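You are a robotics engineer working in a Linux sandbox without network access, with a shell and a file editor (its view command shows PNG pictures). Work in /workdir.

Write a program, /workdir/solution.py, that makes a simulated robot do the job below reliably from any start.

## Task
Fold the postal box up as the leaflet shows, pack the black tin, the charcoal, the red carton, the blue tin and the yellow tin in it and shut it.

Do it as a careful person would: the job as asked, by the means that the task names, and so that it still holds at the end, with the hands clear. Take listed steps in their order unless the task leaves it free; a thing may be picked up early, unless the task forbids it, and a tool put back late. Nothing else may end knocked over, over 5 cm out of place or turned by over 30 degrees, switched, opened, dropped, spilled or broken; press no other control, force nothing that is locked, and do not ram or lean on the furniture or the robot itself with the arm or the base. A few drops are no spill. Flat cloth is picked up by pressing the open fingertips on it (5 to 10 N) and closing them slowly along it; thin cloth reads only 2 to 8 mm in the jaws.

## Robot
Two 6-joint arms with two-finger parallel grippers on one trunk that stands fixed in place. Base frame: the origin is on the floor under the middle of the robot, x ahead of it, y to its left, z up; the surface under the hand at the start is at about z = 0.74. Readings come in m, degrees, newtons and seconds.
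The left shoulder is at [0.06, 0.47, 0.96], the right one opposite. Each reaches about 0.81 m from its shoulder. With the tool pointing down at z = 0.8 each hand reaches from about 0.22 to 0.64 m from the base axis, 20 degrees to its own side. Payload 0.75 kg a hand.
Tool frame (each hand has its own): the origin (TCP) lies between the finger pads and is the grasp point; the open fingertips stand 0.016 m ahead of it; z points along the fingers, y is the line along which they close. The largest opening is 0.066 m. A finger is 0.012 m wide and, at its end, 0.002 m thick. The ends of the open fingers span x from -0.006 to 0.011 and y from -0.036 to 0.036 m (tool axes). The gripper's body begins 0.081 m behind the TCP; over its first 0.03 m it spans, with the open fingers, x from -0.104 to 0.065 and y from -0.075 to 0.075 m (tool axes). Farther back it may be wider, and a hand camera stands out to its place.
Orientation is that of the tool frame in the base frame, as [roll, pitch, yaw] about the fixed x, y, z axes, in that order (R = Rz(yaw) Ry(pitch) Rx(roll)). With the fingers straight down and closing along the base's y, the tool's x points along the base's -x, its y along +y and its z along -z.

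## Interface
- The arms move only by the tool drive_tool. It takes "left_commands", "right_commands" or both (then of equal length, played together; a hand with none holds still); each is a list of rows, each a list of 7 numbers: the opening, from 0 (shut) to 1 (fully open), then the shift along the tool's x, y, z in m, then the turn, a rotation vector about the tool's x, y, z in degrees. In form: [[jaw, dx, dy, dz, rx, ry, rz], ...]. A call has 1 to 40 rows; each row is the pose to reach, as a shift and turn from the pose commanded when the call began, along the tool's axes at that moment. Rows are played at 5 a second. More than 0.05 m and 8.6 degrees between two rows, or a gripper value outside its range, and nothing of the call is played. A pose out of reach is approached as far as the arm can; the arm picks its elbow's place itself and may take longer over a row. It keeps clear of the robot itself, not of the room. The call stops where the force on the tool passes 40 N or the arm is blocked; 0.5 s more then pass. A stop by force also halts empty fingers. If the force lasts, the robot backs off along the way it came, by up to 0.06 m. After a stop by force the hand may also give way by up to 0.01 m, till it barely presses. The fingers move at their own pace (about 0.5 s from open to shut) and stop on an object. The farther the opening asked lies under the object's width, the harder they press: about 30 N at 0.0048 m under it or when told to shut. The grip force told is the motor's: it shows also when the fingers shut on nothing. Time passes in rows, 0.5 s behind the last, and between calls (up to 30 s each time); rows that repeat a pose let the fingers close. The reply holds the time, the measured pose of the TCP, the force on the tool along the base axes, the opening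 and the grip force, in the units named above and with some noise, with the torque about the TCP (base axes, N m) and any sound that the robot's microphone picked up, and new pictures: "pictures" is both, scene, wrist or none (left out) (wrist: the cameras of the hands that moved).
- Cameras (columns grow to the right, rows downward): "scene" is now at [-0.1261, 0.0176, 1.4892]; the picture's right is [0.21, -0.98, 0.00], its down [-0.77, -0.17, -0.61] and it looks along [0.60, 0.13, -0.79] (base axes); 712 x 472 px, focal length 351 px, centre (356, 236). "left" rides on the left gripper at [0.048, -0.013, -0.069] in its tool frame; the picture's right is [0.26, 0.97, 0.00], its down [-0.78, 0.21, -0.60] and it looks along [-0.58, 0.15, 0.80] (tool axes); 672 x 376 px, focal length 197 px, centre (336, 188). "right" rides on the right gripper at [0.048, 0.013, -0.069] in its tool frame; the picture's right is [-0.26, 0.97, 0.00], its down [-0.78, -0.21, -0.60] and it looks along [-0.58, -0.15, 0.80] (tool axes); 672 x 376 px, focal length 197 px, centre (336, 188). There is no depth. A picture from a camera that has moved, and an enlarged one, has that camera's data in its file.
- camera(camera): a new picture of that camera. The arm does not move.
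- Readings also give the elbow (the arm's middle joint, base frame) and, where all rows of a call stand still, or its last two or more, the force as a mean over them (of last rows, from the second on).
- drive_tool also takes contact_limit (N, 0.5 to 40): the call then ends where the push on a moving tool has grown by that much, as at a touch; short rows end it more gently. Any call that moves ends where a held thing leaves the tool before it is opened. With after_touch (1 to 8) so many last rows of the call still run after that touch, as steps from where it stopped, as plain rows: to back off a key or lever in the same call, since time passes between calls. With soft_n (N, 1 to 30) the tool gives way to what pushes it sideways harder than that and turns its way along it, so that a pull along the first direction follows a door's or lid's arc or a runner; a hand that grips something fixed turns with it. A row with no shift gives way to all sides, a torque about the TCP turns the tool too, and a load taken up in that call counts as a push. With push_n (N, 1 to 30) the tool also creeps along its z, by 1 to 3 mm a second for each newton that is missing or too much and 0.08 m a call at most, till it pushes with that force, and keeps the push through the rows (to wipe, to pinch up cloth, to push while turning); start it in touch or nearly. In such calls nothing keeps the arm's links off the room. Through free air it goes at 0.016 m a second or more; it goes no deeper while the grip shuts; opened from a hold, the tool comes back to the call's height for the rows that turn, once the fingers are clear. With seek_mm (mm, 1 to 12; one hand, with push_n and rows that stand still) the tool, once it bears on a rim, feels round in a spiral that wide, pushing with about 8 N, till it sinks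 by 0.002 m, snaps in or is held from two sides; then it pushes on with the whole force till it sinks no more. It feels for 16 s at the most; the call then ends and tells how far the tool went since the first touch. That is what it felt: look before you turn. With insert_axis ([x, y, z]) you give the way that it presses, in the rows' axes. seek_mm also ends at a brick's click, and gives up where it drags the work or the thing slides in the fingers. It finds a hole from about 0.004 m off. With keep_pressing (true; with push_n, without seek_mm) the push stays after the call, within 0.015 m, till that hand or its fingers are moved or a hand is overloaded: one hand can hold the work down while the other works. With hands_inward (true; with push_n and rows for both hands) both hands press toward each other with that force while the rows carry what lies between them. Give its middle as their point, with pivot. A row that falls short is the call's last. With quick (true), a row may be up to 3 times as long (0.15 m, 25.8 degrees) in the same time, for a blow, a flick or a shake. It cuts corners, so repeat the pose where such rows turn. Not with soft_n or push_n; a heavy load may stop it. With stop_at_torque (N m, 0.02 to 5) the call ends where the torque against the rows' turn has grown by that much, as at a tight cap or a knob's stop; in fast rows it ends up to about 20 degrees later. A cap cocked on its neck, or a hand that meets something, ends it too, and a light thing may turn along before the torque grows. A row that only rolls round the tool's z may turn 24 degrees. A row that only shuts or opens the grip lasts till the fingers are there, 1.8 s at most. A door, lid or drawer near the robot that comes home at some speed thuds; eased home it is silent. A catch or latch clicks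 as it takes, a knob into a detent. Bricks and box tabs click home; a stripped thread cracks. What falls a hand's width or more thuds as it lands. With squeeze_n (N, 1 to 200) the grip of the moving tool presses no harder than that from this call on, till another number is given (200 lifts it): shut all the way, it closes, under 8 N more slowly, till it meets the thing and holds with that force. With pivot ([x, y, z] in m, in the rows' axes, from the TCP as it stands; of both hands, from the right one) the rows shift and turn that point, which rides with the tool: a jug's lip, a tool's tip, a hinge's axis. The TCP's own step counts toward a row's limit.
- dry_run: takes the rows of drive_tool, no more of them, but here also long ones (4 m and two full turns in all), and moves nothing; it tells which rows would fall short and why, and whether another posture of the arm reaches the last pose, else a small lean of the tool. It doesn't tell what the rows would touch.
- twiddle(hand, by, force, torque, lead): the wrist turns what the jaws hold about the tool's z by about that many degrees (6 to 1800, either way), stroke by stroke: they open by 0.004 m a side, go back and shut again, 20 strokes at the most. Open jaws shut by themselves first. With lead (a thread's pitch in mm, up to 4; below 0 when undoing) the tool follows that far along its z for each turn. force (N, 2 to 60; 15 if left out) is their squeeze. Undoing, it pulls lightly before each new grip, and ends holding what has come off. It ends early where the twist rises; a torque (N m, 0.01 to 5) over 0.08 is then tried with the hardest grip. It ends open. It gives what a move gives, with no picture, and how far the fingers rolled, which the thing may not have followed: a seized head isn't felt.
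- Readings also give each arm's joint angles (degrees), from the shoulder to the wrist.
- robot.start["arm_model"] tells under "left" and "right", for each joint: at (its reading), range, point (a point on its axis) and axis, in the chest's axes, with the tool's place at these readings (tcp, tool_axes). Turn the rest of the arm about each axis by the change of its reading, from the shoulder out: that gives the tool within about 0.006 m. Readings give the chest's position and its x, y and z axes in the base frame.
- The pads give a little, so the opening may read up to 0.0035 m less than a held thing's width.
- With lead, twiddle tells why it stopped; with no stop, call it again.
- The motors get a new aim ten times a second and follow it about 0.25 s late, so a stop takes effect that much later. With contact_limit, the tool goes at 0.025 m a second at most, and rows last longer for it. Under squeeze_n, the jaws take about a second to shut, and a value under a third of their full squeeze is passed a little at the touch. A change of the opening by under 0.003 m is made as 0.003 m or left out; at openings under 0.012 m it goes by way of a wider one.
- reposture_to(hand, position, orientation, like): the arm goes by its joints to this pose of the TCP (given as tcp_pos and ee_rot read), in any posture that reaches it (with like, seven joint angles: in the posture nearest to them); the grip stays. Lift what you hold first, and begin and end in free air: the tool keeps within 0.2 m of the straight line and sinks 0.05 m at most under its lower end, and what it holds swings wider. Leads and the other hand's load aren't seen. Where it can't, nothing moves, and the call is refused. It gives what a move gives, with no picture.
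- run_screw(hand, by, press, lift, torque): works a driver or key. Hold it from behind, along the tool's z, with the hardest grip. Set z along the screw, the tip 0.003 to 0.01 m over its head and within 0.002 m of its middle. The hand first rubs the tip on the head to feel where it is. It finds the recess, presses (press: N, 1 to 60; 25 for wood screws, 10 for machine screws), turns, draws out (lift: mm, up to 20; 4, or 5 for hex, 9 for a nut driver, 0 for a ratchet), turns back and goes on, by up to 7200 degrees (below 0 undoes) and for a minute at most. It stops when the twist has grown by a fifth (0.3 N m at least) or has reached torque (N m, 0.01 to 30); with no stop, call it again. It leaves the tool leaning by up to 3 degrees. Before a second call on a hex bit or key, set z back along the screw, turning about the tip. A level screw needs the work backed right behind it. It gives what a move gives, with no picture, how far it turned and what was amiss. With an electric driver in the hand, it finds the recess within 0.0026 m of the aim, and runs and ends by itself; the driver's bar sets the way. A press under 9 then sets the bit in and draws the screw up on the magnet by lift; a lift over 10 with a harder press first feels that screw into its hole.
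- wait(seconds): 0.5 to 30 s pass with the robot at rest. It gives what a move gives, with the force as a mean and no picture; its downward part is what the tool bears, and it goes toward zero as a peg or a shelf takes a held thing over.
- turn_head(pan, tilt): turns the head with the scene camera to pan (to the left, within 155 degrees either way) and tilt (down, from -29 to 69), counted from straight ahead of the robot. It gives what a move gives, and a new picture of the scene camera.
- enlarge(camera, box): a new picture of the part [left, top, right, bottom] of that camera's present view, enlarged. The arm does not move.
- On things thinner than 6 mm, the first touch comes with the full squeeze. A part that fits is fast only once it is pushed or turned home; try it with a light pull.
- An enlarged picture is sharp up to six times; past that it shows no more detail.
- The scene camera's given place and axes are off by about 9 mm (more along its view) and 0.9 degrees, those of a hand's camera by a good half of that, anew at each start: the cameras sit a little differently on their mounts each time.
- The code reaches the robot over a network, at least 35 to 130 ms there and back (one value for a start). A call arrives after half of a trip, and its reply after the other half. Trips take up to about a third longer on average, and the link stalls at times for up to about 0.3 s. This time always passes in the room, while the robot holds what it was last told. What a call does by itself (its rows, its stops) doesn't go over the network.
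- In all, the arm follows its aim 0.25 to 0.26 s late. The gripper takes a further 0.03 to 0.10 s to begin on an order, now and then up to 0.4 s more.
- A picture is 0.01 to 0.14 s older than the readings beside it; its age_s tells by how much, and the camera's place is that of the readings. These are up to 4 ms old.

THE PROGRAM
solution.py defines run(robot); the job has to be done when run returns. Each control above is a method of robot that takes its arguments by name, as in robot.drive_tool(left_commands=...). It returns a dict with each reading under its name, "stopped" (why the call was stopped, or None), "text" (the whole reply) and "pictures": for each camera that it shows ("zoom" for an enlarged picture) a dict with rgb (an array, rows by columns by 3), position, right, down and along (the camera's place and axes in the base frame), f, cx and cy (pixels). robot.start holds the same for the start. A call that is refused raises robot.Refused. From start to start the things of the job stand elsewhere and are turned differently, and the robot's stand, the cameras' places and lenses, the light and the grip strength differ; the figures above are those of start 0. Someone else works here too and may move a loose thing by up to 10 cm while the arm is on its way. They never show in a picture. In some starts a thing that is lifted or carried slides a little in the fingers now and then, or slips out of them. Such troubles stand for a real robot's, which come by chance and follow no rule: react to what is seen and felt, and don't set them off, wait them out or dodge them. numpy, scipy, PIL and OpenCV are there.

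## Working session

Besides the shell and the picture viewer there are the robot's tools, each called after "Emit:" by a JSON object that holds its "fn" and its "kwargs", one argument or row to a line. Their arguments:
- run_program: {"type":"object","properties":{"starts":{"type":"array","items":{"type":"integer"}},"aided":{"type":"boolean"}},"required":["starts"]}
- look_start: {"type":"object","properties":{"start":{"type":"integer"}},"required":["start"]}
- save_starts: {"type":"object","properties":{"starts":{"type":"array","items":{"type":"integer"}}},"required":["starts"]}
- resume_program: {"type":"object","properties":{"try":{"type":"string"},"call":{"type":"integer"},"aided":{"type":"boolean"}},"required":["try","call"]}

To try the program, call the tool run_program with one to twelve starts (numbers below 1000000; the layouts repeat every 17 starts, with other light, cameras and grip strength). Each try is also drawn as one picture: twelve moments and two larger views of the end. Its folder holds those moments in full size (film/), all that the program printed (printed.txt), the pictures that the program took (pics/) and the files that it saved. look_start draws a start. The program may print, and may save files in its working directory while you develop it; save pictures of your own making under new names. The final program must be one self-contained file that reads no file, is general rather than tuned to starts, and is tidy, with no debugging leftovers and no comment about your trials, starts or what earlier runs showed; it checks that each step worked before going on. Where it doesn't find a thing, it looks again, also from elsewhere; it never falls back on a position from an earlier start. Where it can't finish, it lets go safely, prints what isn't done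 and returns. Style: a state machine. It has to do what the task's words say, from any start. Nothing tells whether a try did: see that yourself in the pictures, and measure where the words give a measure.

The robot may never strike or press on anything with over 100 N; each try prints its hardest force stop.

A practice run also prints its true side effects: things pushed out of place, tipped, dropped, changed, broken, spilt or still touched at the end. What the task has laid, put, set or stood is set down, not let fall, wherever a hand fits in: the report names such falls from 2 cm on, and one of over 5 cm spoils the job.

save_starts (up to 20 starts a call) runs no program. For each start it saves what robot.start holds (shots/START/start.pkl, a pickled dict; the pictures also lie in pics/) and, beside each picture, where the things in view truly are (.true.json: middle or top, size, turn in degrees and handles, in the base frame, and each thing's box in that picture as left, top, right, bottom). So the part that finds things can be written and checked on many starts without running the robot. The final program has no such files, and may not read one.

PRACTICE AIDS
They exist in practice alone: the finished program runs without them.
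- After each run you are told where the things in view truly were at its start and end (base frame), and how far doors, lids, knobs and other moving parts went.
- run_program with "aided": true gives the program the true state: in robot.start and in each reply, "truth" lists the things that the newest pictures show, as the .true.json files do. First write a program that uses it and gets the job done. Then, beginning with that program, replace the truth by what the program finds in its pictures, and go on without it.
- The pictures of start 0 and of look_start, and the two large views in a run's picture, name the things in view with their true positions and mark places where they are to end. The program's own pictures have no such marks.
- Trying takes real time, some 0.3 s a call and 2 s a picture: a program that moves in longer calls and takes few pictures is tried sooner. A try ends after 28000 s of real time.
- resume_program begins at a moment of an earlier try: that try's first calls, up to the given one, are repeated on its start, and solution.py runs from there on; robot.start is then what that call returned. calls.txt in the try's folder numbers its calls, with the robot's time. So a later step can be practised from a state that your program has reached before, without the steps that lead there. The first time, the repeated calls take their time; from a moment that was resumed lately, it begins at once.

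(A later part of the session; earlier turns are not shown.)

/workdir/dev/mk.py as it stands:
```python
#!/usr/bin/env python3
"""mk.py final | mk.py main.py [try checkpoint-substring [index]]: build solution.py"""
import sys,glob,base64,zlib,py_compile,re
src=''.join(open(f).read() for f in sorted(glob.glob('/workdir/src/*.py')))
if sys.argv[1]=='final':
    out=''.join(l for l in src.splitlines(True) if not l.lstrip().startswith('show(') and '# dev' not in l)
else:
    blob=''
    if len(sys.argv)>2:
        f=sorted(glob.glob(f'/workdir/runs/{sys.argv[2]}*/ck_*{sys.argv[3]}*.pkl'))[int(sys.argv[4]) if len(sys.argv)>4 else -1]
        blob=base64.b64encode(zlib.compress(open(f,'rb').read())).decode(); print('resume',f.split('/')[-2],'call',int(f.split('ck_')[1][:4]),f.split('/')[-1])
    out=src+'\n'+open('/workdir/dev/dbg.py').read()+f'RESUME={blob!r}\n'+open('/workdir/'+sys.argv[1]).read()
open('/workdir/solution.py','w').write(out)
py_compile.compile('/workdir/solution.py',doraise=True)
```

```bash
cd /workdir && python3 dev/mk.py final && python3 dev/lint.py && sed -n 1,560p solution.py
```

```text
once only: []
frame 652 {'name'}
undefined: set()
long: [] lines 2640
import copy
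import itertools
import math
import re
from collections import Counter, namedtuple
from contextlib import contextmanager, suppress
from functools import cache, partial
from operator import itemgetter

import cv2
import numpy as np
from scipy.spatial.distance import cdist
from scipy.spatial.transform import Rotation

# ---------------------------------------------------------------- geometry

X, Y, Z = np.eye(3)


def sin(a):
    return np.sin(np.radians(a))


def cos(a):
    return np.cos(np.radians(a))


def unit(v):
    v = np.asarray(v, float)
    return v / np.linalg.norm(v)


def turn(axis, angle):
    """Rotation matrix about a unit axis; all angles are in degrees."""
    x, y, z = axis
    k = np.array([[0, -z, y], [z, 0, -x], [-y, x, 0]], float)
    a = math.radians(angle)
    return np.eye(3) + math.sin(a) * k + (1 - math.cos(a)) * k @ k


def from_rotvec(v):
    return Rotation.from_rotvec(np.asarray(v, float), degrees=True).as_matrix()


def to_rotvec(R):
    return Rotation.from_matrix(R).as_rotvec(degrees=True)


def wrap(a):
    return (a + 180) % 360 - 180


def steps(a, b, size):
    """Values from a (left out) to b that lie at most size apart."""
    return np.linspace(a, b, max(1, math.ceil(abs(b - a) / size)) + 1)[1:]


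# -------------------------------------------------------------- kinematics

SHOULDER = {'left': np.array([0.06, 0.47, 0.96]), 'right': np.array([0.06, -0.47, 0.96])}
MIRROR = {'left': -1, 'right': 1}
UPPER_ARM, FOREARM, HAND = np.array([0.0595, 0, 0.3]), 0.3, 0.1998
JOINT_RANGE = np.array([[-172, 172], [-100, 68.5], [35, 174], [-172, 172], [-102, 123], [-170, 170]], float)
STRAIGHT_WRIST = 12
JOINT_STIFFNESS = np.array([150, 260, 220, 30, 128, 15.0])
OPEN = 0.066
TIP = np.array([0.0025, 0, 0.0155])
HAND_CORNERS = np.array([(x, y, z) for x, w in ((-0.104, 0.025), (0.0, 0.075), (0.065, 0.015))
                         for y in (-w, w) for z in (-0.081, -0.111)])
HAND_BODY = np.vstack([HAND_CORNERS, [(0.055, y, -0.06) for y in (-0.02, 0.02)],
                       [(x, y, z) for x in (-0.04, 0.04) for y in (-0.04, 0.04) for z in (-0.16, -0.22)]])
FINGERS = np.array([(x * f, side * (0.035 + 0.035 * f), 0.016 - 0.09 * f)
                    for f in (0, 0.33, 0.67, 1) for x in (-0.03, 0.03) for side in (-1, 0, 1)])
HAND_POINTS = np.vstack([HAND_BODY, FINGERS])
PARKING = {'left': (0.28, 0.45, 0.95), 'right': (0.28, -0.58, 0.95)}
PLATE_EDGE, PLATE_TOP, TABLE = 0.186, 0.853, 0.74
APART = 0.04
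WORKSPACE = {'x': 0.42, 'y': 0.0}
NOBODY = np.full((1, 3), 9.0)


def forward(hand, q):
    m = MIRROR[hand]
    R = turn(Z, m * q[0]) @ turn(Y, q[1])
    elbow = SHOULDER[hand] + R @ UPPER_ARM
    R = R @ turn(Y, q[2])
    wrist = elbow + R[:, 2] * FOREARM
    R = R @ turn(Z, m * q[3]) @ turn(Y, q[4]) @ turn(Z, m * q[5])
    return wrist + R[:, 2] * HAND, R


def inverse(hand, p, R, near=None):
    m = MIRROR[hand]
    w = p - R[:, 2] * HAND - SHOULDER[hand]
    upper = np.linalg.norm(UPPER_ARM)
    bend = math.degrees(math.atan2(UPPER_ARM[0], UPPER_ARM[2]))
    el = math.acos(np.clip((w @ w - upper ** 2 - FOREARM ** 2) / (2 * upper * FOREARM), -1, 1))
    lean = math.atan2(math.hypot(w[0], w[1]), w[2]) - math.atan2(FOREARM * math.sin(el), upper + FOREARM * math.cos(el))
    q1, q2, q3 = math.degrees(math.atan2(w[1], w[0])), math.degrees(lean) - bend, math.degrees(el) + bend
    M = (turn(Z, q1) @ turn(Y, q2 + q3)).T @ R
    q4, q5, q6 = np.degrees([math.atan2(M[1, 2], M[0, 2]), math.acos(np.clip(M[2, 2], -1, 1)),
                             math.atan2(M[2, 1], -M[2, 0])])
    q = np.array([m * q1, q2, q3, m * q4, q5, m * q6])
    if near is None:
        return q
    flipped = np.array([*q[:3], wrap(q[3] + 180), -q5, wrap(q[5] + 180)])
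    return min(q, flipped, key=lambda c: np.abs(c - near).sum())


def least_bend(q0, q1):
    """How near the wrist comes to being straight while the tool swings from one posture to the other."""
    a, b = (q[4] * np.exp(1j * math.radians(q[3])) for q in (q0, q1))
    return np.abs(np.linspace(a, b, 9)).min()


def jacobian(hand, q):
    p, R = forward(hand, q)
    J = np.zeros((6, 6))
    for k in range(6):
        p1, R1 = forward(hand, q + 0.01 * np.eye(6)[k])
        J[:3, k] = (p1 - p) / math.radians(0.01)
        D = R1 @ R.T
        J[3:, k] = np.array([D[2, 1], D[0, 2], D[1, 0]]) / math.radians(0.01)
    return J


def joint_lag(hand, q):
    """Sag of the joints and half the width of their friction band, in degrees."""
    p, R = forward(hand, q)
    r = np.hypot(*(p - 0.7 * HAND * R[:, 2] - SHOULDER[hand])[:2])
    return (np.array([-0.02, 0.03 + 2.85 * r, 0.3, 0, 0, 0]),
            np.array([0.13, 0.78 + 0.95 * r, 0.35, 0.25, 0.33, 0.2]))


# -------------------------------------------------------------------- arms

class Setback(Exception):
    """A step went wrong; the hands have to get clear and the step be tried again."""


# A waypoint: tool position and axes, opening to ask for, the wrench the tool is to exert,
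# and whether it is meant to go in among the things on the table.
Way = namedtuple('Way', 'p R opening wrench picking', defaults=[False])
NO_WRENCH = np.zeros(6)
FLIPS = np.eye(3), turn(Z, 180)


def tool_axes(across, lean=0.0, pitch=0.0):
    """Fingers down and closing along `across`; the tips lean that way and pitch to its left."""
    y = unit(across)
    R = np.column_stack([np.cross(y, -Z), y, -Z])
    return turn(np.cross(y, Z), lean) @ turn(y, pitch) @ R


def tip_way(point, R, opening, finger=0, force=None, ask=None):
    """Waypoint with the tip of one finger (-1 or 1 along the tool's y; 0: between them) at a point."""
    offset = R @ (TIP + Y * finger * opening / 2)
    wrench = NO_WRENCH if force is None else np.r_[force, np.cross(offset, force)]
    return Way(np.asarray(point, float) - offset, R, opening if ask is None else ask, wrench)


def outward(hand, p):
    return unit((p - SHOULDER[hand]) * (1, 1, 0))


def camera_axes(picture):
    return np.column_stack([picture['right'], picture['down'], picture['along']])


def shifted(way, d):
    return way._replace(p=way.p + d)


def between(a, b, n):
    """Waypoints at n even steps from one (left out) to another."""
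    v = to_rotvec(a.R.T @ b.R)
    return [a._replace(p=a.p + t * (b.p - a.p), R=a.R @ from_rotvec(t * v), wrench=a.wrench + t * (b.wrench - a.wrench),
                       opening=a.opening + t * (b.opening - a.opening)) for t in np.arange(1, n + 1) / n]


class Arm:
    """One arm. Its soft joints trail their aim, so each aim is led by the expected lag.

    Waypoints are true poses; `errors` holds how the arm and its camera differ from their readings.
    They are given for a tool whose y axis may point either way along the closing line;
    `flip` tells which of the two the wrist really takes.
    """

    # Joint offsets (6), shift (3) and tilt (2) of the shoulder, stretch of the links, camera's turn (3) and shift (3).
    ERROR_SPREAD = np.array([0.6, 1, 1, 2, 3, 2, *[0.008] * 3, 0.4, 0.4, 0.012, *[0.4] * 3, *[0.006] * 3])

    def __init__(self, rig, hand):
        self.rig, self.hand = rig, hand
        self.errors = np.zeros(len(self.ERROR_SPREAD))
        self.flip, self.grey = np.eye(3), GREY
        self.aim = self.read()
        self.load = np.zeros(6)
        self.way = Way(*self.aim, self.opening, NO_WRENCH)

    def reading(self, name):
        return self.rig.readings[self.hand + '_' + name]

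    def read(self):
        return (np.array(self.reading('tcp_pos')),
                Rotation.from_euler('xyz', self.reading('ee_rot'), degrees=True).as_matrix())

    @property
    def other(self):
        return self.rig.left if self is self.rig.right else self.rig.right

    @property
    def opening(self):
        return self.reading('width')

    @property
    def joints(self):
        return inverse(self.hand, *self.read(), np.delete(self.reading('joint angles'), 2))

    def pose_at(self, q, errors=None):
        """Where the tool truly is when the joints read q."""
        e = self.errors if errors is None else errors
        p, R = forward(self.hand, q + e[:6])
        shoulder, tilt = SHOULDER[self.hand], turn(X, e[9]) @ turn(Y, e[10])
        wrist = shoulder + e[6:9] + tilt @ (p - R[:, 2] * HAND - shoulder) * (1 + e[11])
        return wrist + tilt @ R[:, 2] * HAND, tilt @ R

    def joints_for(self, way, near=None, flip=None):
        """What the joints read when the tool is truly at the waypoint."""
        e, R = self.errors, way.R @ (self.flip if flip is None else flip)
        shoulder, tilt = SHOULDER[self.hand], turn(X, e[9]) @ turn(Y, e[10])
        wrist = way.p + way.R @ TIP - R @ (TIP + Z * HAND)
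        wrist, R = shoulder + tilt.T @ (wrist - shoulder - e[6:9]) / (1 + e[11]), tilt.T @ R
        return inverse(self.hand, wrist + R[:, 2] * HAND, R, near) - e[:6]

    @property
    def here(self):
        """The measured pose as a waypoint."""
        p, R = self.pose_at(self.joints)
        return Way(p + R @ TIP - R @ self.flip @ TIP, R @ self.flip, self.way.opening, NO_WRENCH)

    def tip(self, finger=0):
        p, R = self.here[:2]
        return p + R @ (TIP + Y * finger * self.opening / 2)

    def camera_pose(self, q, picture, errors=None):
        """The true place and axes of the hand's camera for a picture that was taken at q."""
        e = self.errors if errors is None else errors
        (p0, R0), (p, R) = forward(self.hand, q), self.pose_at(q, e)
        return (p + R @ (R0.T @ (picture['position'] - p0) + e[15:18]),
                R @ turn(X, e[12]) @ turn(Y, e[13]) @ turn(Z, e[14]) @ R0.T @ camera_axes(picture))

    def load_of(self, q, way):
        """How far the joints have to be aimed beyond q for the tool to exert the waypoint's wrench."""
        if not way.wrench.any():
            return np.zeros(6)
        return np.degrees(jacobian(self.hand, q).T @ way.wrench / JOINT_STIFFNESS)

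    def strain(self, ways, flip, beside=None):
        """How near the waypoints come to the arm's limits, a straight wrist, the robot, the table and the other arm.

        Over 0 is too near. `beside` holds the other arm's body if that will not stay where it is now.
        """
        worst, q = -1e3, None
        beside = self.other.body(self.other.joints) if beside is None else beside
        for way in ways:
            last, q = q, self.joints_for(way, None, flip)
            last = q if last is None else last
            worst = max(worst, (JOINT_RANGE[:, 0] - q).max(), (q - JOINT_RANGE[:, 1]).max(),
                        np.abs(q - last)[[3, 5]].max() - 190, STRAIGHT_WRIST - least_bend(last, q))
            if worst > 0:
                break
            aim = q + self.load_of(q, way)
            p, R = forward(self.hand, q)
            x, _, z = (p + HAND_POINTS @ R.T).T
            crowding = max(np.minimum(PLATE_EDGE - x, PLATE_TOP - z).max(), -self.rig.leeway(way, flip),
                           APART - cdist(self.body(q), beside).min())
            worst = max(worst, (JOINT_RANGE[:, 0] - aim).max(), (aim - JOINT_RANGE[:, 1]).max(), crowding * 1000)
            if worst > 0:
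                break
        return worst

    def best_flip(self, ways, camera=None, beside=None):
        """The way round of the wrist for these waypoints; camera is the side for the hand's camera."""
        def cost(flip):
            side = 0 if camera is None else -25 * np.sign((ways[0].R @ flip)[:, 0] @ camera)
            roll = max(abs(self.joints_for(w, None, flip)[5]) for w in ways)
            return 1000 * (self.strain(ways, flip, beside) > 0) + 4 * side + roll
        return min(FLIPS, key=cost)

    def can(self, ways, beside=None):
        return any(self.strain(ways, flip, beside) <= 0 for flip in FLIPS)

    def first_that_fits(self, ways_for, options, beside=None):
        """The first of the options whose waypoints lie within the arm's reach."""
        for option in options:
            if self.can(ways_for(option), beside):
                return option
        raise Setback(f'out of the {self.hand} arm\'s reach')

    def body_along(self, ways, flip):
        return np.vstack([self.body(self.joints_for(way, None, flip)) for way in ways])

    def body(self, q):
        """Points on the hand and the forearm."""
        p, R = self.pose_at(q)
        m = MIRROR[self.hand]
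        elbow = SHOULDER[self.hand] + turn(Z, m * q[0]) @ turn(Y, q[1]) @ UPPER_ARM
        return np.vstack([p + HAND_POINTS @ R.T, np.linspace(p - HAND * R[:, 2], elbow, 8)])

    def clearance(self, q0, q1):
        """The least room that the hand has on the joints' straight way between two postures."""
        swept = np.vstack([self.body(q) for q in np.linspace(q0, q1, 14)])
        return min(self.rig.room(swept).min(), cdist(swept, self.other.body(self.other.joints)).min() - APART)

    def route(self, q0, q1):
        """Postures that lead from one to another, by way of higher ones where that gives more room."""
        def raised(q, h):
            p, R = self.pose_at(q)
            return self.joints_for(Way(p + h * (Z - 0.3 * outward(self.hand, p)), R, 0, NO_WRENCH), q, np.eye(3))

        def room(route):
            within = all(((JOINT_RANGE[:, 0] < q) & (q < JOINT_RANGE[:, 1])).all() for q in route[:-1])
            return min(0.02, *(self.clearance(a, b) for a, b in zip([q0] + route, route))) if within else -1

        routes = [[q1]] + [r for h in (0.06, 0.12, 0.18) for r in
                           ([raised(q0, h), q1], [raised(q1, h), q1], [raised(q0, h), raised(q1, h), q1])]
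        enough = min(0.02, self.clearance(q0, q0), self.clearance(q1, q1)) - 0.002
        return next((r for r in routes if room(r) >= enough), None) or max(routes, key=room)

    def reposture(self, q, halvings=3):
        p, R = forward(self.hand, q)
        try:
            self.rig.call('reposture_to', hand=self.hand, position=p.tolist(), like=np.insert(q, 2, 0).tolist(),
                          orientation=Rotation.from_matrix(R).as_euler('xyz', degrees=True).tolist())
            self.aim = p, R
        except Setback:
            if not halvings:
                raise
            self.reposture((self.joints + q) / 2, halvings - 1)
            self.reposture(q, halvings - 1)

    def jump(self, way, then=(), camera=None, flip=None):
        """Go by the joints to a waypoint in free air, in a planned posture or one that suits the waypoints after it."""
        if flip is None:
            flip = self.best_flip([way, *then], camera)
            if self.strain([way, *then], flip) > 0:
                raise Setback(f'out of the {self.hand} arm\'s reach')
        for q in self.route(self.joints, self.joints_for(way, None, flip)):
            self.reposture(q)
        self.flip, self.load = flip, np.zeros(6)
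        self.rig.trail = [paths for paths in self.rig.trail if self not in paths]
        self.way = way._replace(opening=self.way.opening, wrench=NO_WRENCH)

    def park(self):
        """Go to where the arm hides nothing from the head's camera."""
        way = tip_way(PARKING[self.hand], tool_axes(Y), OPEN)
        if np.linalg.norm(self.way.p - way.p) > 0.01:
            self.jump(way)

    def settle(self):
        """After a stop, take the pose that the arm has got to as its aim."""
        self.way, self.load = self.here, np.zeros(6)
        q = self.joints
        with suppress(Setback):
            self.reposture(q - joint_lag(self.hand, q)[0], 0)

    def let_go(self):
        """Set down what the fingers hold, open them and draw them back."""
        for move in (lambda: self.way.opening == 0 and self.opening > 0.014 and self.land(depth=0.1),
                     lambda: self.grip(min(OPEN, self.opening + 0.02), squeeze_n=200),
                     lambda: self.shift(0.04 * Z - 0.04 * self.way.R[:, 2])):
            with suppress(Setback):
                self.settle()
                move()

    def path(self, ways, step=0.03, twist=6.5):
        """The waypoints with more put between them, one for each row."""
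        out, a = [], self.way
        for b in ways:
            rows = max(1, np.linalg.norm(b.p - a.p) / step, np.linalg.norm(to_rotvec(a.R.T @ b.R)) / twist)
            out += between(a, b, math.ceil(rows))
            a = b
        return out

    def lead(self, path):
        """The aims that make the arm follow a path."""
        q = self.joints
        aim = inverse(self.hand, *self.aim, q) - self.load
        aims = []
        for way in path:
            goal = self.joints_for(way, q)
            sag, play = joint_lag(self.hand, goal)
            moving = np.clip(np.abs(goal - q) / 0.12, 0, 1)
            resting = np.clip(aim, goal - sag - play, goal - sag + play)
            aim = moving * (goal - sag + play * np.sign(goal - q)) + (1 - moving) * resting
            q = np.where(moving >= 1, goal, q)
            self.load = self.load_of(goal, way)
            aims.append((*forward(self.hand, aim + self.load), way.opening))
        self.way = path[-1]
        return aims

    def move(self, *ways, step=0.03, twist=6.5, **options):
        return self.rig.follow({self: self.path(ways, step, twist)}, **options)

    def shift(self, d, **options):
        return self.move(shifted(self.way, d), **options)

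    def grip(self, opening, rows=3, **options):
        return self.move(*[self.way._replace(opening=opening)] * rows, **options)

    def lower(self, way, **options):
        """Go down gently to a waypoint that should be free."""
        self.move(way, way, step=0.007, **options)
        if self.here.p[2] - way.p[2] > 0.0045:
            raise Setback(f'something is in the way under the {self.hand} hand')

    def land(self, finger=0, depth=0.03):
        """Lower the hand till a fingertip bears on something; returns where that tip is."""
        for _ in range(math.ceil(depth / 0.005)):
            before = self.tip(finger)[2]
            self.shift(-0.005 * Z, step=0.0025)
            if self.here.p[2] - self.way.p[2] > 0.003 and before - self.tip(finger)[2] < 0.0025:
                self.way = self.here
                return self.tip(finger)
        raise Setback('felt nothing under the finger')

    def press(self, force, finger=0):
        """Bear on the work with the fingertip where it stands."""
        way = tip_way(self.tip(finger), self.here.R, self.opening, finger, force, self.way.opening)
        self.move(way._replace(wrench=way.wrench / 2), way)


class Rig:
    """The robot with its two arms and its latest readings."""

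    def __init__(self, robot):
        self.robot, self.readings = robot, robot.start
        self.left, self.right = Arm(self, 'left'), Arm(self, 'right')
        self.box, self.table, self.goods = None, None, {}
        self.trail, self.clicks = [], 0

    def call(self, name, **arguments):
        try:
            reply = getattr(self.robot, name)(**arguments)
        except self.robot.Refused as refusal:
            raise Setback(f'{name} was refused: {refusal}')
        if 'left_tcp_pos' in reply:
            self.readings = reply
        self.clicks += sum(line.count('click') for line in reply['text'].splitlines() if 'heard' in line)
        return reply

    def room(self, points):
        """How far each point is from the box, the things on the table and what stands behind them."""
        gap = points[:, 2] - TABLE - 0.03
        if self.table is not None:
            gap = np.minimum(gap, self.table.gap(points))
        return gap if self.box is None else np.minimum(gap, self.box.distance(points))

    def level_under(self, good):
        """What a good at this place stands on: another good, the box's floor, the board or the table."""
        for other in self.goods.values():
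            if other.name != good.name and self.box.holds(other) and other.distance(good(0, 0, 0.005)[None])[0] < 0.008:
                return other['z'] + other.height
        if self.box.holds(good):
            return TABLE + CARD
        return TABLE if self.table is not None and self.table.apart[Table.cells(good.centre)] > 0 else BOARD

    def covers(self, good):
        """Whether another good lies on this one."""
        return any(other['z'] > good['z'] + 0.015 and good.distance(other.centre[None])[0] < 0.008
                   for other in self.goods.values())

    def gap(self, points, picking=False):
        """The least room between these points and the things on the table, the box left out."""
        low = points[points[:, 2] < TABLE + 0.06]
        goods = [good for good in self.goods.values() if len(low) and not picking and not self.box.holds(good)]
        return min([self.table.gap(points, picking).min()] + [good.distance(low).min() - 0.005 for good in goods])

    def leeway(self, way, flip):
        """The least room between a hand and the table with its things. Low fingertips need the table under them."""
        fingers = FINGERS - np.sign(FINGERS) * Y * (OPEN - way.opening) / 2
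        points = way.p + np.vstack([HAND_BODY, fingers]) @ (way.R @ flip).T
        least = points[:len(HAND_CORNERS), 2].min() - TABLE - 0.004
        if self.table is None:
            return least
        tips = way.p + np.array([TIP + Y * side * way.opening / 2 for side in (-1, 1)]) @ way.R.T
        return min(least, self.gap(points, way.picking),
                   np.maximum(tips[:, 0] - self.table.edge - 0.008, tips[:, 2] - TABLE - 0.0035).min())

    def rows_for(self, paths):
        """The arms' aims for their paths, equal in number and no farther apart than rows may be."""
        n = max(len(path) for path in paths.values())
        aims = {arm: [arm.aim] + arm.lead(path + path[-1:] * (n - len(path))) for arm, path in paths.items()}
        rows = {arm: [] for arm in paths}
        for k in range(n):
            moves = {arm: (a[k + 1][0] - a[k][0], to_rotvec(a[k][1].T @ a[k + 1][1])) for arm, a in aims.items()}
            parts = max(1, *(math.ceil(max(np.linalg.norm(d) / 0.049, np.linalg.norm(v) / 8.4))
                             for d, v in moves.values()))
            for arm, (d, v) in moves.items():
                p, R = aims[arm][k][:2]
                rows[arm] += [(p + d * i / parts, R @ from_rotvec(v * i / parts), aims[arm][k + 1][2])
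                              for i in range(1, parts + 1)]
        return rows

    def follow(self, paths, carrying=False, **options):
        """Play the arms' paths together. Card that comes and goes between the fingers does not end them."""
        self.trail.append({arm: [arm.way, *path] for arm, path in paths.items()})
        rows, reply = self.rows_for(paths), None
        while any(rows.values()):
            commands = {}
            for arm, ahead in rows.items():
                p0, R0 = arm.aim
                commands[arm.hand + '_commands'] = [
                    [float(np.clip(w / OPEN, 0, 1)), *(R0.T @ (p - p0)).tolist(), *to_rotvec(R0.T @ R).tolist()]
                    for p, R, w in ahead[:40]]
            reply = self.call('drive_tool', **commands, **options)
            stop, played = reply['stopped'] or '', 40
            if stop and (carrying or 'left the tool' not in stop) or 'out of reach' in reply['text']:
                raise Setback(stop or 'a hand fell short of its path')
            if stop:
                played = int(re.search(r'row (\d+)', stop)[1])
            for arm, ahead in rows.items():
                arm.aim = ahead[:played][-1][:2]
                if stop:
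                    arm.reposture(inverse(arm.hand, *arm.aim, arm.joints), 0)
            rows = {arm: ahead[played:] for arm, ahead in rows.items()}
        return reply

    def back_out(self):
        """Take the hands back the way they came, which also sets down and lets go of what they hold."""
        trail, arms = self.trail, (self.left, self.right)
        for arm in arms:
            arm.settle()
        for paths in trail[-1:]:
            for arm, path in paths.items():
                del path[1 + min(range(len(path)), key=lambda k: np.linalg.norm(path[k].p - arm.way.p)):]
        try:
            for paths in trail[::-1]:
                backward = {arm: [way._replace(wrench=NO_WRENCH) for way in path[::-1]] for arm, path in paths.items()}
                self.follow(backward, squeeze_n=200)
        except Setback:
            for arm in arms:
                arm.let_go()
        self.trail = []

# ------------------------------------------------------- the box as a model
# The blank's frame: origin under the middle of its floor, x toward the near side, y toward the lid.

CARD = 0.003
HALF_X, HALF_Y, WALL = 0.0965, 0.0815, 0.0467
EAR_Y, LID_X, LID_Y, FLAP_Y, TOP_Y, INNER_Y = 0.078, 0.092, 0.1294, 0.281, -0.1296, -0.1362
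TABS = 0.032, 0.073
NEAR, FAR, FRONT, BACK = 1, -1, -1, 1

# The creases that stay square once the inner wall is down.
TUCKED = dict.fromkeys([('side', NEAR), ('side', FAR), ('ear', NEAR, FRONT), ('ear', FAR, FRONT),
                        'front', 'top', 'inner'], 90)


class Panel:
```

```bash
cd /workdir && sed -n 560,1130p solution.py
```

```text
class Panel:
    """A convex piece of the blank. Its outline begins and ends on the crease that it hangs on."""

    def __init__(self, parent, outline):
        self.parent = parent
        self.outline = np.column_stack([outline, np.zeros(len(outline))])
        middle = self.outline.mean(axis=0)
        self.sides = list(zip(self.outline, np.roll(self.outline, -1, axis=0)))
        normals = [unit(np.cross(b - a, Z)) for a, b in self.sides]
        self.normals = np.array([n * np.sign(n @ (a - middle)) for n, a in zip(normals, self.outline)])
        self.pivot, self.axis = self.outline[0], np.cross(Z, self.normals[-1])

    def beyond(self, points):
        """How far each point lies outside the outline; below 0 inside."""
        return (points @ self.normals.T - (self.outline * self.normals).sum(axis=1)).max(axis=1)


def make_panels():
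    def both(*half):
        return [*half, *[(-x, y) for x, y in reversed(half)]]

    panels = {
        'floor': Panel(None, both((HALF_X, -HALF_Y), (HALF_X, HALF_Y))),
        'front': Panel('floor', both((0.0962, -HALF_Y), (0.0962, TOP_Y))),
        'top': Panel('front', both((0.0925, TOP_Y), (0.0925, INNER_Y))),
        'inner': Panel('top', both((0.0923, INNER_Y), (0.0898, -0.1803))),
        'back': Panel('floor', both((0.0955, HALF_Y), (0.0955, LID_Y))),
        'lid': Panel('back', both((LID_X, LID_Y), (LID_X, FLAP_Y))),
        'flap': Panel('lid', both((0.0868, FLAP_Y), (0.0753, 0.3208))),
    }
    for s in (NEAR, FAR):
        def half(*points):
            return [(s * x, y) for x, y in points]
        rim = HALF_X + WALL
        panels['side', s] = Panel('floor', half((HALF_X, -EAR_Y), (rim, -EAR_Y), (rim, EAR_Y), (HALF_X, EAR_Y)))
        for t, end in ((FRONT, 0.1366), (BACK, 0.1326)):
            panels['ear', s, t] = Panel(('side', s), half(
                (0.0988, t * EAR_Y), (0.0988, t * end), (0.1312, t * end), (0.1413, t * (end - 0.0196)),
                (0.1413, t * EAR_Y)))
        panels['wing', s] = Panel('lid', half(
            (LID_X, 0.135), (0.0995, 0.1365), (0.1065, 0.1415), (0.1149, 0.150), (0.123, 0.1625), (0.1312, 0.1785),
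            (0.1312, 0.2592), (LID_X, 0.2744)))
    return panels


PANELS = make_panels()


def make_rims(spacing=0.005):
    """Points along each panel's outline: place, outward normal, and the crease it lies on, if any."""
    rims = {}
    for name, panel in PANELS.items():
        rim = []
        for k, ((a, b), normal) in enumerate(zip(panel.sides, panel.normals)):
            crease = name if k == len(panel.sides) - 1 and panel.parent else None
            for other, child in PANELS.items():
                if child.parent == name and child.normals[-1] @ normal < -0.999:
                    crease = other
            n = max(1, round(np.linalg.norm(b - a) / spacing))
            rim += [(a + (b - a) * (i + 0.5) / n, normal, crease) for i in range(n)]
        rims[name] = [r for r in rim if not (name == 'inner' and TABS[0] < abs(r[0][0]) < TABS[1] and r[2] is None)]
    for s in (NEAR, FAR):
        for x in s * np.arange(TABS[0] + 0.006, TABS[1] - 0.005, spacing):
            rims['floor'] += [(np.array([x, -0.0766, 0]), Y, None), (np.array([x, -0.0722, 0]), -Y, None)]
    return {name: (np.array([r[0] for r in rim]), np.array([r[1] for r in rim]), [r[2] for r in rim])
            for name, rim in rims.items()}


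RIMS = make_rims()


class Thing:
    """Something on the table, described by named values: its place, its turn and, for the box, its creases."""

    def __init__(self, values):
        self.values = v = {'z': TABLE, 'roll': 0.0, **values}
        self.centre = np.array([v['x'], v['y'], v['z']])
        self.R = turn(Z, v['yaw']) @ turn(X, v['roll'])
        self.x, self.y = self.R[:, 0], self.R[:, 1]

    def __getitem__(self, name):
        return self.values[name]

    def __call__(self, x, y, z=0.0):
        return self.centre + self.R @ (x, y, z)

    def but(self, values):
        return type(self)({**self.values, **values})

    def local(self, points):
        return (points - self.centre) @ self.R

    def frame(self, name):
        return self.R, self.centre

    def place(self, name, points):
        R, p = self.frame(name)
        return points @ R.T + p


class Box(Thing):
    """Where the blank lies and how far each of its creases is folded."""

    def __init__(self, values):
        super().__init__({**dict.fromkeys(PANELS, 0.0), **values})
        self.frames = {}

    def frame(self, name):
        """Turn and shift that take a panel's middle plane from the flat blank to the room."""
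        if name not in self.frames:
            panel = PANELS[name]
            if panel.parent is None:
                self.frames[name] = self.R, self(0, 0, CARD / 2)
            else:
                R, p = self.frame(panel.parent)
                fold = turn(panel.axis, self[name])
                self.frames[name] = R @ fold, p + R @ (panel.pivot - fold @ panel.pivot)
        return self.frames[name]

    def on(self, name, x, y, z=0.0):
        """Where a point of the flat blank is now."""
        R, p = self.frame(name)
        return p + R @ (x, y, z)

    def holds(self, good):
        x, y, _ = self.local(good.centre)
        return abs(x) < HALF_X and abs(y) < HALF_Y

    def pieces(self):
        return [self.place(name, panel.outline) for name, panel in PANELS.items()]

    def distance(self, points, names=PANELS):
        """Roughly how far each point is from the nearest of these panels."""
        gaps = []
        for name in names:
            panel, (R, p) = PANELS[name], self.frame(name)
            local = (points - p) @ R
            gaps.append(np.hypot(np.maximum(panel.beyond(local), 0), local[:, 2]))
        return np.min(gaps, axis=0) - CARD / 2

    def hides(self, points, eye, skip):
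        """Which of the points lie behind a panel as seen from the eye."""
        hidden = np.zeros(len(points), bool)
        for name, panel in PANELS.items():
            if name != skip:
                R, p = self.frame(name)
                local, e = (points - p) @ R, (eye - p) @ R
                through = (local[:, 2] * e[2] < 0) & (np.abs(local[:, 2]) > 0.001)
                if through.any():
                    q = local[through]
                    hidden[through] |= panel.beyond(q + (e - q) * (q[:, 2] / (q[:, 2] - e[2]))[:, None]) < 0.002
        return hidden

    def edges(self, eye):
        """The points on the panels' outlines that are in view, on the face turned to the eye."""
        found = {}
        for name, (points, normals, creases) in RIMS.items():
            R, p = self.frame(name)
            points = points + Z * CARD / 2 * np.sign((eye - p) @ R[:, 2])
            keep = np.array([c is None or abs(self[c]) > 40 for c in creases])
            keep &= ~self.hides(self.place(name, points), eye, name)
            if keep.any():
                found[name] = points[keep], normals[keep]
        return found


# Size across, along and up; place in the box; and the test that its colour passes.
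Kind = namedtuple('Kind', 'size slot colour')
GOODS = {
    'black tin': Kind((0.046, 0.072, 0.020), (0.002, 0.030), lambda r, g, b: (r < 58) & (g < 1.1 * r) & (b > 0.55 * g)),
    'charcoal': Kind((0.030, 0.085, 0.020), (-0.055, 0.025), lambda r, g, b: (g > 1.12 * r) & (g > 1.1 * b)),
    'red carton': Kind((0.026, 0.078, 0.018), (0.055, 0.028), lambda r, g, b: (r > 1.75 * g) & (r > 40)),
    'blue tin': Kind((0.04, 0.04, 0.021), (-0.008, -0.039), lambda r, g, b: (b > 1.2 * r) & (b > 1.2 * g)),
    'yellow tin': Kind((0.04, 0.04, 0.021), (0.047, -0.039),
                       lambda r, g, b: (1.93 * g > b + r + 12) & (r > g) & (g > 1.42 * b)),
}
BOARD, TIN_BEVEL = 0.748, 0.002


def black_or_glaring(r, g, b):
    return (g < 1.1 * r) & (b > 0.88 * g - 6)


class Good(Thing):
    """One of the things to be packed; its y axis runs along it. If it leans, its middle stands `rise` higher."""

    def __init__(self, values):
        super().__init__(values)
        self.name = values['name']
        self.kind, self.fallen = GOODS[self.name], values.get('fallen', False)
        self.width, self.length, self.height = self.kind.size[::-1] if self.fallen else self.kind.size
        self.round, self.tin = self.width == self.length, self.name.endswith('tin')
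        self.rise = abs(sin(self['roll'])) * self.length / 2

    def postures(self):
        """A carton that has fallen may lie on its side."""
        return [self] if self.tin else [self.but({'fallen': fallen}) for fallen in (False, True)]

    def at(self, point):
        return self.but(dict(zip('xyz', point)))

    def facing(self, yaw):
        """The same good, with its y axis counted from another of its like sides."""
        return self.but({'yaw': yaw, 'roll': self['roll'] * cos(yaw - self['yaw'])})

    def leans_on(self, box):
        x, y, z = self.local(np.array([box.on('top', x, TOP_Y) for x in np.linspace(-0.09, 0.09, 19)])).T
        return ((np.abs(x) < self.width / 2) & (np.abs(y) < self.length / 2 + 0.008) & (np.abs(z) < 0.012)).any()

    def rim(self):
        """Points round its foot, and the outward normals there."""
        if self.round:
            normals = np.array([turn(Z, a) @ X for a in range(0, 360, 10)])
            return normals * self.width / 2, normals
        half = np.array([self.width, self.length, 0]) / 2
        rim = [((n + t * np.cross(Z, n)) * half, n) for n in (X, Y, -X, -Y) for t in np.linspace(-0.85, 0.85, 10)]
        return np.array(rim).transpose(1, 0, 2)

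    def pieces(self):
        """What shows of it in its own colour. The black tin's wall mirrors the ground, so its lid has to do."""
        foot = self.rim()[0] if self.round else np.array([(x * self.width / 2, y * self.length / 2, 0)
                                                          for x in (-1, 1) for y in (-1, 1)])
        top = foot + self.height * Z
        return [self.place(self.name, top if self.tin and not self.round else np.vstack([foot, top]))]

    def edges(self, eye):
        """Its outline against what lies round it."""
        points, normals = self.rim()
        facing = normals @ unit(self.local(eye) * (1, 1, 0))
        if self.tin:
            points, normals, facing = (values[facing < 0.3] for values in (points, normals, facing))
            points = points - (not self.round) * TIN_BEVEL * (normals + Z)
        return {self.name: (points + np.outer((facing < 0) | self.tin, self.height * Z), normals)}

    def distance(self, points):
        x, y, z = self.local(points).T
        beside = (np.hypot(x, y) - self.width / 2 if self.round else
                  np.maximum(np.abs(x) - self.width / 2, np.abs(y) - self.length / 2))
        return np.maximum(beside, z - self.height)

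# ------------------------------------------------------------------- seeing

GREY, BRIGHT = 128, 165
CARD_ON_TABLE = np.array([1.48, 1.27, 0.98])


class View:
    """A picture with its camera. R holds the picture's right, its down and the way it looks.

    Colours are scaled so that the table, given as `grey`, comes out a neutral GREY.
    `mask` marks the stuff that is looked for, card at first; `clear` marks what is not the robot.
    """

    def __init__(self, picture, grey=GREY, eye=None, R=None):
        self.eye = np.array(picture['position'], float) if eye is None else eye
        self.R = camera_axes(picture) if R is None else R
        self.f, self.middle = picture['f'], np.array([picture['cx'], picture['cy']]) - 0.5
        self.rgb = (np.asarray(picture['rgb']) * (GREY / np.asarray(grey))).astype(np.float32)
        self.smooth = cv2.GaussianBlur(self.rgb, (0, 0), 0.7)
        r, g, b = cv2.split(self.smooth + 6)
        warm = (r > 1.2 * b) & (r > 1.03 * g) & (r < 1.45 * g) & (g > 1.08 * b)
        dark = (r < 0.3 * BRIGHT).astype(np.uint8)
        robot = cv2.dilate(cv2.morphologyEx(dark, cv2.MORPH_OPEN, np.ones((7, 7), np.uint8)), np.ones((5, 5), np.uint8))
        self.mask = (warm & (robot == 0)).astype(np.float32)
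        self.clear = self.free = 1 - robot.astype(np.float32)

    def looking_for(self, colour):
        view = copy.copy(self)
        mask = cv2.morphologyEx(colour(*cv2.split(self.smooth + 6)).astype(np.uint8), cv2.MORPH_CLOSE, np.ones((3, 3)))
        for contour in cv2.findContours(mask, cv2.RETR_EXTERNAL, cv2.CHAIN_APPROX_SIMPLE)[0]:
            if cv2.minEnclosingCircle(contour)[1] < 0.06 * self.f:
                cv2.fillConvexPoly(mask, cv2.convexHull(contour), 1)
        view.mask = mask.astype(np.float32)
        view.clear, view.free = 1 - view.mask, np.ones_like(view.mask)
        return view

    def seen_from(self, eye, R):
        view = copy.copy(self)
        view.eye, view.R = eye, R
        return view

    def zoomed(self, point, most, count):
        """The view from places nearer to a point and farther off, as a told place is least sure along the view."""
        return [self.seen_from(self.eye + d * unit(point - self.eye), self.R) for d in np.linspace(-most, most, count)]

    def project(self, points):
        d = (points - self.eye) @ self.R
        return self.middle + self.f * d[..., :2] / np.maximum(d[..., 2:], 0.01)

    def sample(self, image, pixels):
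        u, v = np.moveaxis(pixels.astype(np.float32), -1, 0)
        return cv2.remap(image, u, v, cv2.INTER_LINEAR)

    def edge_profiles(self, box, edges, reach):
        """For each outline point: its pixel, the normal there, and how much the colour steps along that normal."""
        points = np.vstack([box.place(name, p) for name, (p, n) in edges.items()])
        normals = np.vstack([n @ box.frame(name)[0].T for name, (p, n) in edges.items()])
        tangents = np.vstack([np.cross(n, Z) @ box.frame(name)[0].T for name, (p, n) in edges.items()])
        uv = self.project(points)
        along = self.project(points + 0.0012 * tangents) - uv
        across = along[:, ::-1] * (1, -1) / (np.linalg.norm(along, axis=1, keepdims=True) + 1e-9)
        across *= np.sign(((self.project(points + 0.001 * normals) - uv) * across).sum(axis=1, keepdims=True) + 1e-9)
        line = uv[:, None] + across[:, None] * np.arange(-reach - 3, reach + 4)[:, None]
        colour = sum(self.sample(self.smooth, line + k * along[:, None]) for k in (-1, 0, 1)) / 3
        change = colour[:, 4:-2] - colour[:, 2:-4]
        step = np.hypot(0.6 * change[..., 1], 1.2 * (change[..., 0] - 1.2 * change[..., 2])) / BRIGHT
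        inside = self.sample(self.mask, line)[:, :-6] * self.sample(self.clear, line)[:, 6:]
        in_picture = ((line > 1) & (line < np.array(self.rgb.shape[1::-1]) - 2)).all(axis=2)
        return uv, across, step * inside * in_picture[:, :-6] * in_picture[:, 6:]

    def match(self, box, edges, reach):
        """The nearest strong edge to each outline point: its pixel, its normal and how far to trust it."""
        uv, across, step = self.edge_profiles(box, edges, reach + 1)
        offsets = np.arange(-reach - 1, reach + 2)
        peak = (step >= np.roll(step, 1, axis=1)) & (step >= np.roll(step, -1, axis=1))
        k = (np.sqrt(step) * peak * np.exp(-(offsets / (1.3 * reach)) ** 2))[:, 1:-1].argmax(axis=1) + 1
        a, b, c = (step[np.arange(len(k)), k + i] for i in (-1, 0, 1))
        found = offsets[k] + np.clip((c - a) / (2 * (2 * b - a - c) + 1e-6), -0.5, 0.5)
        return uv + across * found[:, None], across, np.clip((b - 0.04) / 0.08, 0, 1)

    def agreement(self, box):
        """The share of the outline that lies on an edge, of the part that the robot doesn't hide."""
        edges = box.edges(self.eye)
        if not edges:
            return 0.0
        uv, _, step = self.edge_profiles(box, edges, 1)
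        return np.clip((step.max(axis=1) - 0.04) / 0.08, 0, 1).sum() / (self.sample(self.free, uv[None]).sum() + 5)

    def outline(self, box, edges):
        return self.project(np.vstack([box.place(name, p) for name, (p, _) in edges.items()]))


def align(scene_for, expected, spread, reaches, start=None):
    """Fit parameters so that outlines fall on the pictures' edges.

    scene_for(x) gives the box and the views; spread is how far each parameter may stray from the expected one.
    Returns the parameters and the share of the outline that lies on an edge.
    """
    x0, x, spread = (np.array(v, float) for v in (expected, expected if start is None else start, spread))
    share = 0.0
    for reach in reaches:
        box, views = scene_for(x)
        edges = [box.edges(view.eye) for view in views]
        target, across, trust = (np.concatenate(m) for m in
                                 zip(*(view.match(box, e, reach) for view, e in zip(views, edges))))

        def misses(x):
            box, views = scene_for(x)
            return ((np.vstack([view.outline(box, e) for view, e in zip(views, edges)]) - target) * across).sum(axis=1)

        r = misses(x)
        J = np.column_stack([(misses(x + 0.01 * spread * d) - r) / 0.01 for d in np.eye(len(x))])
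        d = np.zeros(len(x))
        for scale in np.maximum(reach * np.array([0.6, 0.4, 0.25, 0.2, 0.15]), 0.6):
            w = trust / (1 + ((r + J @ d) / scale) ** 2) ** 2 / (3 * scale) ** 2
            d = np.linalg.solve(J.T @ (w[:, None] * J) + np.eye(len(x)), -J.T @ (w * r) - (x - x0) / spread)
        x = x + d * spread
        share = (trust * (np.abs(r + J @ d) < 1.2)).mean()
    return x, share


GRID = 0.004
GRID_X, GRID_Y = np.arange(0.10, 0.85, GRID), np.arange(-0.80, 0.50, GRID)


def plan_of(view, image, z=TABLE):
    """An image of the view as seen from straight above; rows run along x, columns along y."""
    x, y = np.meshgrid(GRID_X, GRID_Y, indexing='ij')
    return view.sample(image, view.project(np.stack([x, y, np.full_like(x, z)], axis=-1)))


def table_colour(picture):
    """The colour of the table in a wide picture: the least warm of what covers much of it."""
    view = View(picture)
    colours = plan_of(view, view.smooth)[np.ix_((GRID_X > 0.3) & (GRID_X < 0.52), (GRID_Y > -0.5) & (GRID_Y < 0.3))]
    colours = colours[(colours.min(axis=2) > 55) & (colours.max(axis=2) < 245)]
    ranked = colours[np.argsort(colours[:, 0] / colours[:, 2])]
    return np.median(ranked[len(ranked) // 20:len(ranked) // 4], axis=0) if len(ranked) > 100 else GREY


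def card_colour(pictures, box):
    """The colour of the flat blank in close pictures of it."""
    spots = np.array([[box(x, y) for x in np.linspace(-0.07, 0.07, 10) for y in np.linspace(-0.14, 0.26, 30)]])
    colours = np.vstack([view.sample(view.smooth, view.project(spots))[0] for view in map(View, pictures)])
    return np.median(colours[colours.min(axis=1) > 55], axis=0)


def shadow(thing, eye, corner, shape):
    """Mask of the table's cells that a thing hides from the eye, in a grid that begins at this corner."""
    mask = np.zeros(shape, np.uint8)
    for points in thing.pieces():
        rays = points - eye
        cells = ((eye + rays * (TABLE - eye[2]) / rays[:, 2:])[:, :2] - corner) / GRID
        cv2.fillConvexPoly(mask, cv2.convexHull(np.round(cells[:, ::-1] * 16).astype(np.int32)), 1, shift=4)
    return mask


def find(view, thing, yaws, span=9.0):
    """How well the best patch of a thing's colour and shape fits, and the thing there. Far patches count less."""
    half, margin = (90, 13) if isinstance(thing, Box) else (22, 7)
    plan, best = cv2.copyMakeBorder(plan_of(view, view.mask), *[half] * 4, cv2.BORDER_CONSTANT), (-1, thing)
    where = 1 / (1 + (np.hypot(GRID_X[:, None] - thing['x'], GRID_Y - thing['y']) / span) ** 2)
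    for yaw in yaws:
        shape = shadow(thing.but({'yaw': yaw}), view.eye, thing.centre[:2] - half * GRID, (2 * half + 1,) * 2)
        ring = cv2.dilate(shape, np.ones((margin, margin), np.uint8)) - shape
        pattern = (shape / max(1, shape.sum()) - 0.8 * ring / max(1, ring.sum())).astype(np.float32)
        _, score, _, (j, i) = cv2.minMaxLoc(cv2.matchTemplate(plan, pattern, cv2.TM_CCORR) * where)
        if score > best[0]:
            best = score, thing.but({'x': GRID_X[i], 'y': GRID_Y[j], 'yaw': yaw})
    return best


def sharp_edges(image, low, high):
    """Where brightness or colour steps, in light and shade alike."""
    shade = np.clip(110 * np.log(image / BRIGHT) + 200, 0, 255).astype(np.uint8)
    return cv2.Canny(shade, low, high, L2gradient=True) > 0


class Table:
    """The table's near edge and a map of how high the things on it may stand, made while the blank is flat."""

    LOW, HIGH, LEAFLET_SLOPE, PLATE_HIDES = 0.012, 0.055, 5, 0.244

    def __init__(self, view, blank, goods):
        plan = plan_of(view, view.smooth) + 4
        r, g, b = cv2.split(np.log(plan / GREY))
        borders = sharp_edges(plan, 35, 60)
        plain = (-0.35 < r - b) & (r - b < 0.21) & (np.abs(r - g) < 0.13) & (g > -1) & ~borders
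        plain = cv2.morphologyEx(plain.astype(np.uint8), cv2.MORPH_OPEN, np.ones((3, 3), np.uint8))
        plain |= cv2.dilate(shadow(blank, view.eye, (GRID_X[0], GRID_Y[0]), plain.shape), np.ones((5, 5), np.uint8))
        plain[GRID_X < self.PLATE_HIDES] = 0
        _, parts, sizes, _ = cv2.connectedComponentsWithStats(plain, connectivity=4)
        wide = (sizes[:, cv2.CC_STAT_AREA] > 800) & (GRID_X[sizes[:, cv2.CC_STAT_TOP]] < 0.45)
        free = (wide[parts] & (parts > 0)).astype(np.uint8)
        ahead = free[:, (GRID_Y > -0.45) & (GRID_Y < 0.2) & free.any(axis=0)]
        floor = blank.place('floor', PANELS['floor'].outline)
        self.edge = min(np.median(GRID_X[ahead.argmax(axis=0)]) - GRID, floor[:, 0].min() - 0.005)
        free = cv2.morphologyEx(free, cv2.MORPH_CLOSE, np.ones((3, 3), np.uint8), iterations=2)
        free[GRID_X < self.edge + 0.015] = 1
        self.apart, depth = (GRID * cv2.distanceTransform(m, cv2.DIST_L2, 5) for m in (free, 1 - free))
        self.height = np.full(free.shape, self.HIGH)
        for good in goods:
            self.height[np.hypot(GRID_X[:, None] - good['x'], GRID_Y - good['y']) < 0.125] = self.LOW
        behind = GRID_X > max(good['x'] for good in goods) + 0.055
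        self.height[behind] = np.clip(self.LEAFLET_SLOPE * depth[behind], self.HIGH, 0.31)

    @staticmethod
    def cells(points):
        return tuple(np.clip(np.round((points[..., k] - axis[0]) / GRID).astype(int), 0, len(axis) - 1)
                     for k, axis in enumerate((GRID_X, GRID_Y)))

    def gap(self, points, picking=False):
        """How far each point is from what stands on the table; for picking, the goods' board is left out."""
        apart, height = self.apart[self.cells(points)], self.height[self.cells(points)]
        above = np.where(picking & (height == self.LOW), 1.0, points[:, 2] - TABLE - height)
        return np.where(apart > 0, np.maximum(apart - GRID / 2, above), above)


class Likeness:
    """Scores how well a box, drawn at half size, explains a view's outline and its sharp edges.

    Some folds look alike from the head, so those of the expected box have a head start.
    """

    def __init__(self, view, expected, head_start=0):
        self.view, self.expected, self.head_start = view, expected, head_start
        self.card = cv2.resize(view.mask, None, fx=0.5, fy=0.5, interpolation=cv2.INTER_AREA)
        small = cv2.resize(view.smooth, None, fx=0.5, fy=0.5, interpolation=cv2.INTER_AREA)
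        self.edges = sharp_edges(small + 15, 55, 90) & (cv2.dilate(self.card, np.ones((3, 3))) > 0.5)
        rows, columns = np.indices(self.card.shape, np.float32)
        self.rays = np.dstack([(2 * np.dstack([columns, rows]) + 0.5 - view.middle) / view.f, np.ones_like(rows)])

    def draw(self, box):
        """Which panel each pixel shows, counted from 1."""
        view, size = self.view, np.array(self.card.shape[::-1])
        labels, nearest = np.zeros(self.card.shape, np.uint8), np.full(self.card.shape, 9.0)
        for label, (name, panel) in enumerate(PANELS.items(), 1):
            R, p = box.frame(name)
            corners = box.place(name, np.vstack([panel.outline + Z * CARD / 2, panel.outline - Z * CARD / 2]))
            uv, depths = (view.project(corners) - 0.5) / 2, (corners - view.eye) @ view.R[:, 2]
            low, high = (np.clip(v, 0, size).astype(int) for v in (uv.min(axis=0), uv.max(axis=0) + 2))
            if (high > low).all():
                part = np.s_[low[1]:high[1], low[0]:high[0]]
                mask = np.zeros_like(labels[part])
                cv2.fillConvexPoly(mask, cv2.convexHull(np.round((uv - low) * 16).astype(np.int32)), 1, shift=4)
                depth = (p - view.eye) @ R[:, 2] / (self.rays[part] @ (view.R.T @ R[:, 2]) + 1e-9)
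                depth = np.clip(depth, depths.min(), depths.max())
                shown = (mask > 0) & (depth < nearest[part])
                labels[part][shown], nearest[part][shown] = label, depth[shown]
        return labels

    def __call__(self, box):
        labels = self.draw(box)
        borders = cv2.morphologyEx(labels, cv2.MORPH_GRADIENT, np.ones((2, 2), np.uint8)) > 0
        near = cv2.morphologyEx(labels, cv2.MORPH_GRADIENT, np.ones((4, 4), np.uint8)) > 0
        surprise = min(self.head_start, 2 * sum(abs(box[name] - self.expected[name]) for name in PANELS))
        unlike = np.abs((labels > 0) - self.card).sum()
        return (self.edges & near).sum() - 0.25 * borders.sum() - 0.15 * unlike - surprise


def best_angles(likeness, box, ranges):
    """The box with the creases named in ranges at the angles that look most like the view."""
    scores = {}
    low, high = np.array(list(ranges.values()), float).T
    expected = np.clip([box[name] for name in ranges], low, high)

    def score(angles):
        key = tuple(np.round(angles, 1))
        if key not in scores:
            scores[key] = likeness(box.but(dict(zip(ranges, key))))
        return scores[key]

    def climb(angles):
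        moves = [np.array(m) for m in itertools.product((0, -1, 1), repeat=len(angles)) if np.abs(m).sum() <= 2]
        for size in (8, 4, 4, 2, 2, 1):
            angles = max((np.clip(angles + size * m, low, high) for m in moves), key=score)
        return angles

    count = min(30, round(150 ** (1 / len(ranges))))
    grid = sorted(itertools.product(*np.linspace(low, high, count).T), key=lambda a: -score(np.array(a)))
    return box.but(dict(zip(ranges, max((climb(np.array(a)) for a in [expected, *grid[:3]]), key=score))))


def fit_box(views, box, spreads, reaches):
    """The box with the values named in spreads fitted to the views, and the share of its outline that fits."""
    def scene_for(x):
        return box.but(dict(zip(spreads, x))), views
    x, share = align(scene_for, [box[name] for name in spreads], list(spreads.values()), reaches)
    return scene_for(x)[0], share


def fit_good(view, good):
    """The share of a good's outline that fits a view, less for an unlikely posture, and the good as fitted."""
    for reaches in (14, 9, 5), (5, 3, 2, 2):
        good, _ = fit_box([view], good, {'x': 0.01, 'y': 0.01, 'yaw': 12}, reaches)
    return view.agreement(good) - 0.1 * (good.fallen or good.rise > 0), good


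def sameness(before, after, good, reach=12):
    """How alike a held good looks in two pictures of the hand's camera, if it may shift by a few pixels."""
    def detail(view):
        shade = np.log(cv2.GaussianBlur(view.rgb, (0, 0), 1.5).sum(axis=2) + 60)
        return shade - cv2.GaussianBlur(shade, (0, 0), 6)

    mask = np.zeros(before.mask.shape, np.uint8)
    cv2.fillConvexPoly(mask, cv2.convexHull(before.project(good.pieces()[0]).astype(np.int32)), 1)
    x, y, w, h = cv2.boundingRect(mask)
    pattern = (detail(before) * mask)[y:y + h, x:x + w]
    around = np.pad(detail(after), reach)[y:y + h + 2 * reach, x:x + w + 2 * reach]
    return cv2.matchTemplate(around, pattern, cv2.TM_CCORR_NORMED, mask=mask[y:y + h, x:x + w]).max()


def fit_blank(view, box):
    """The view and the flat blank that agree best."""
    pairs = [(view, fit_box([view], box, {'x': 0.02, 'y': 0.02, 'yaw': 5}, (20, 14, 10, 6, 3))[0])
             for view in view.zoomed(box.centre, 0.075, 11)]
    return max(pairs, key=lambda pair: View.agreement(*pair))


def fit_camera(told, view, seen, box):
    """The view with its camera moved, as little from the told place as may be, so that what was seen is the box."""
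    def scene_for(x):
        return box, [view.seen_from(told.eye + told.R @ x[:3], from_rotvec(x[3:]) @ told.R)]

    start = [*(box(*seen.local(view.eye)) - told.eye) @ told.R, *to_rotvec(box.R @ seen.R.T @ view.R @ told.R.T)]
    x, _ = align(scene_for, np.zeros(6), [0.012, 0.012, 0.03, 1, 1, 1], (16, 12, 8, 5, 3, 2, 2, 2), start)
    return scene_for(x)[1][0]


def fit_arm(arm, shots, box, loose):
    """The arm's errors from pictures of the flat blank, as (joints, picture); loose lets the blank move too."""
```

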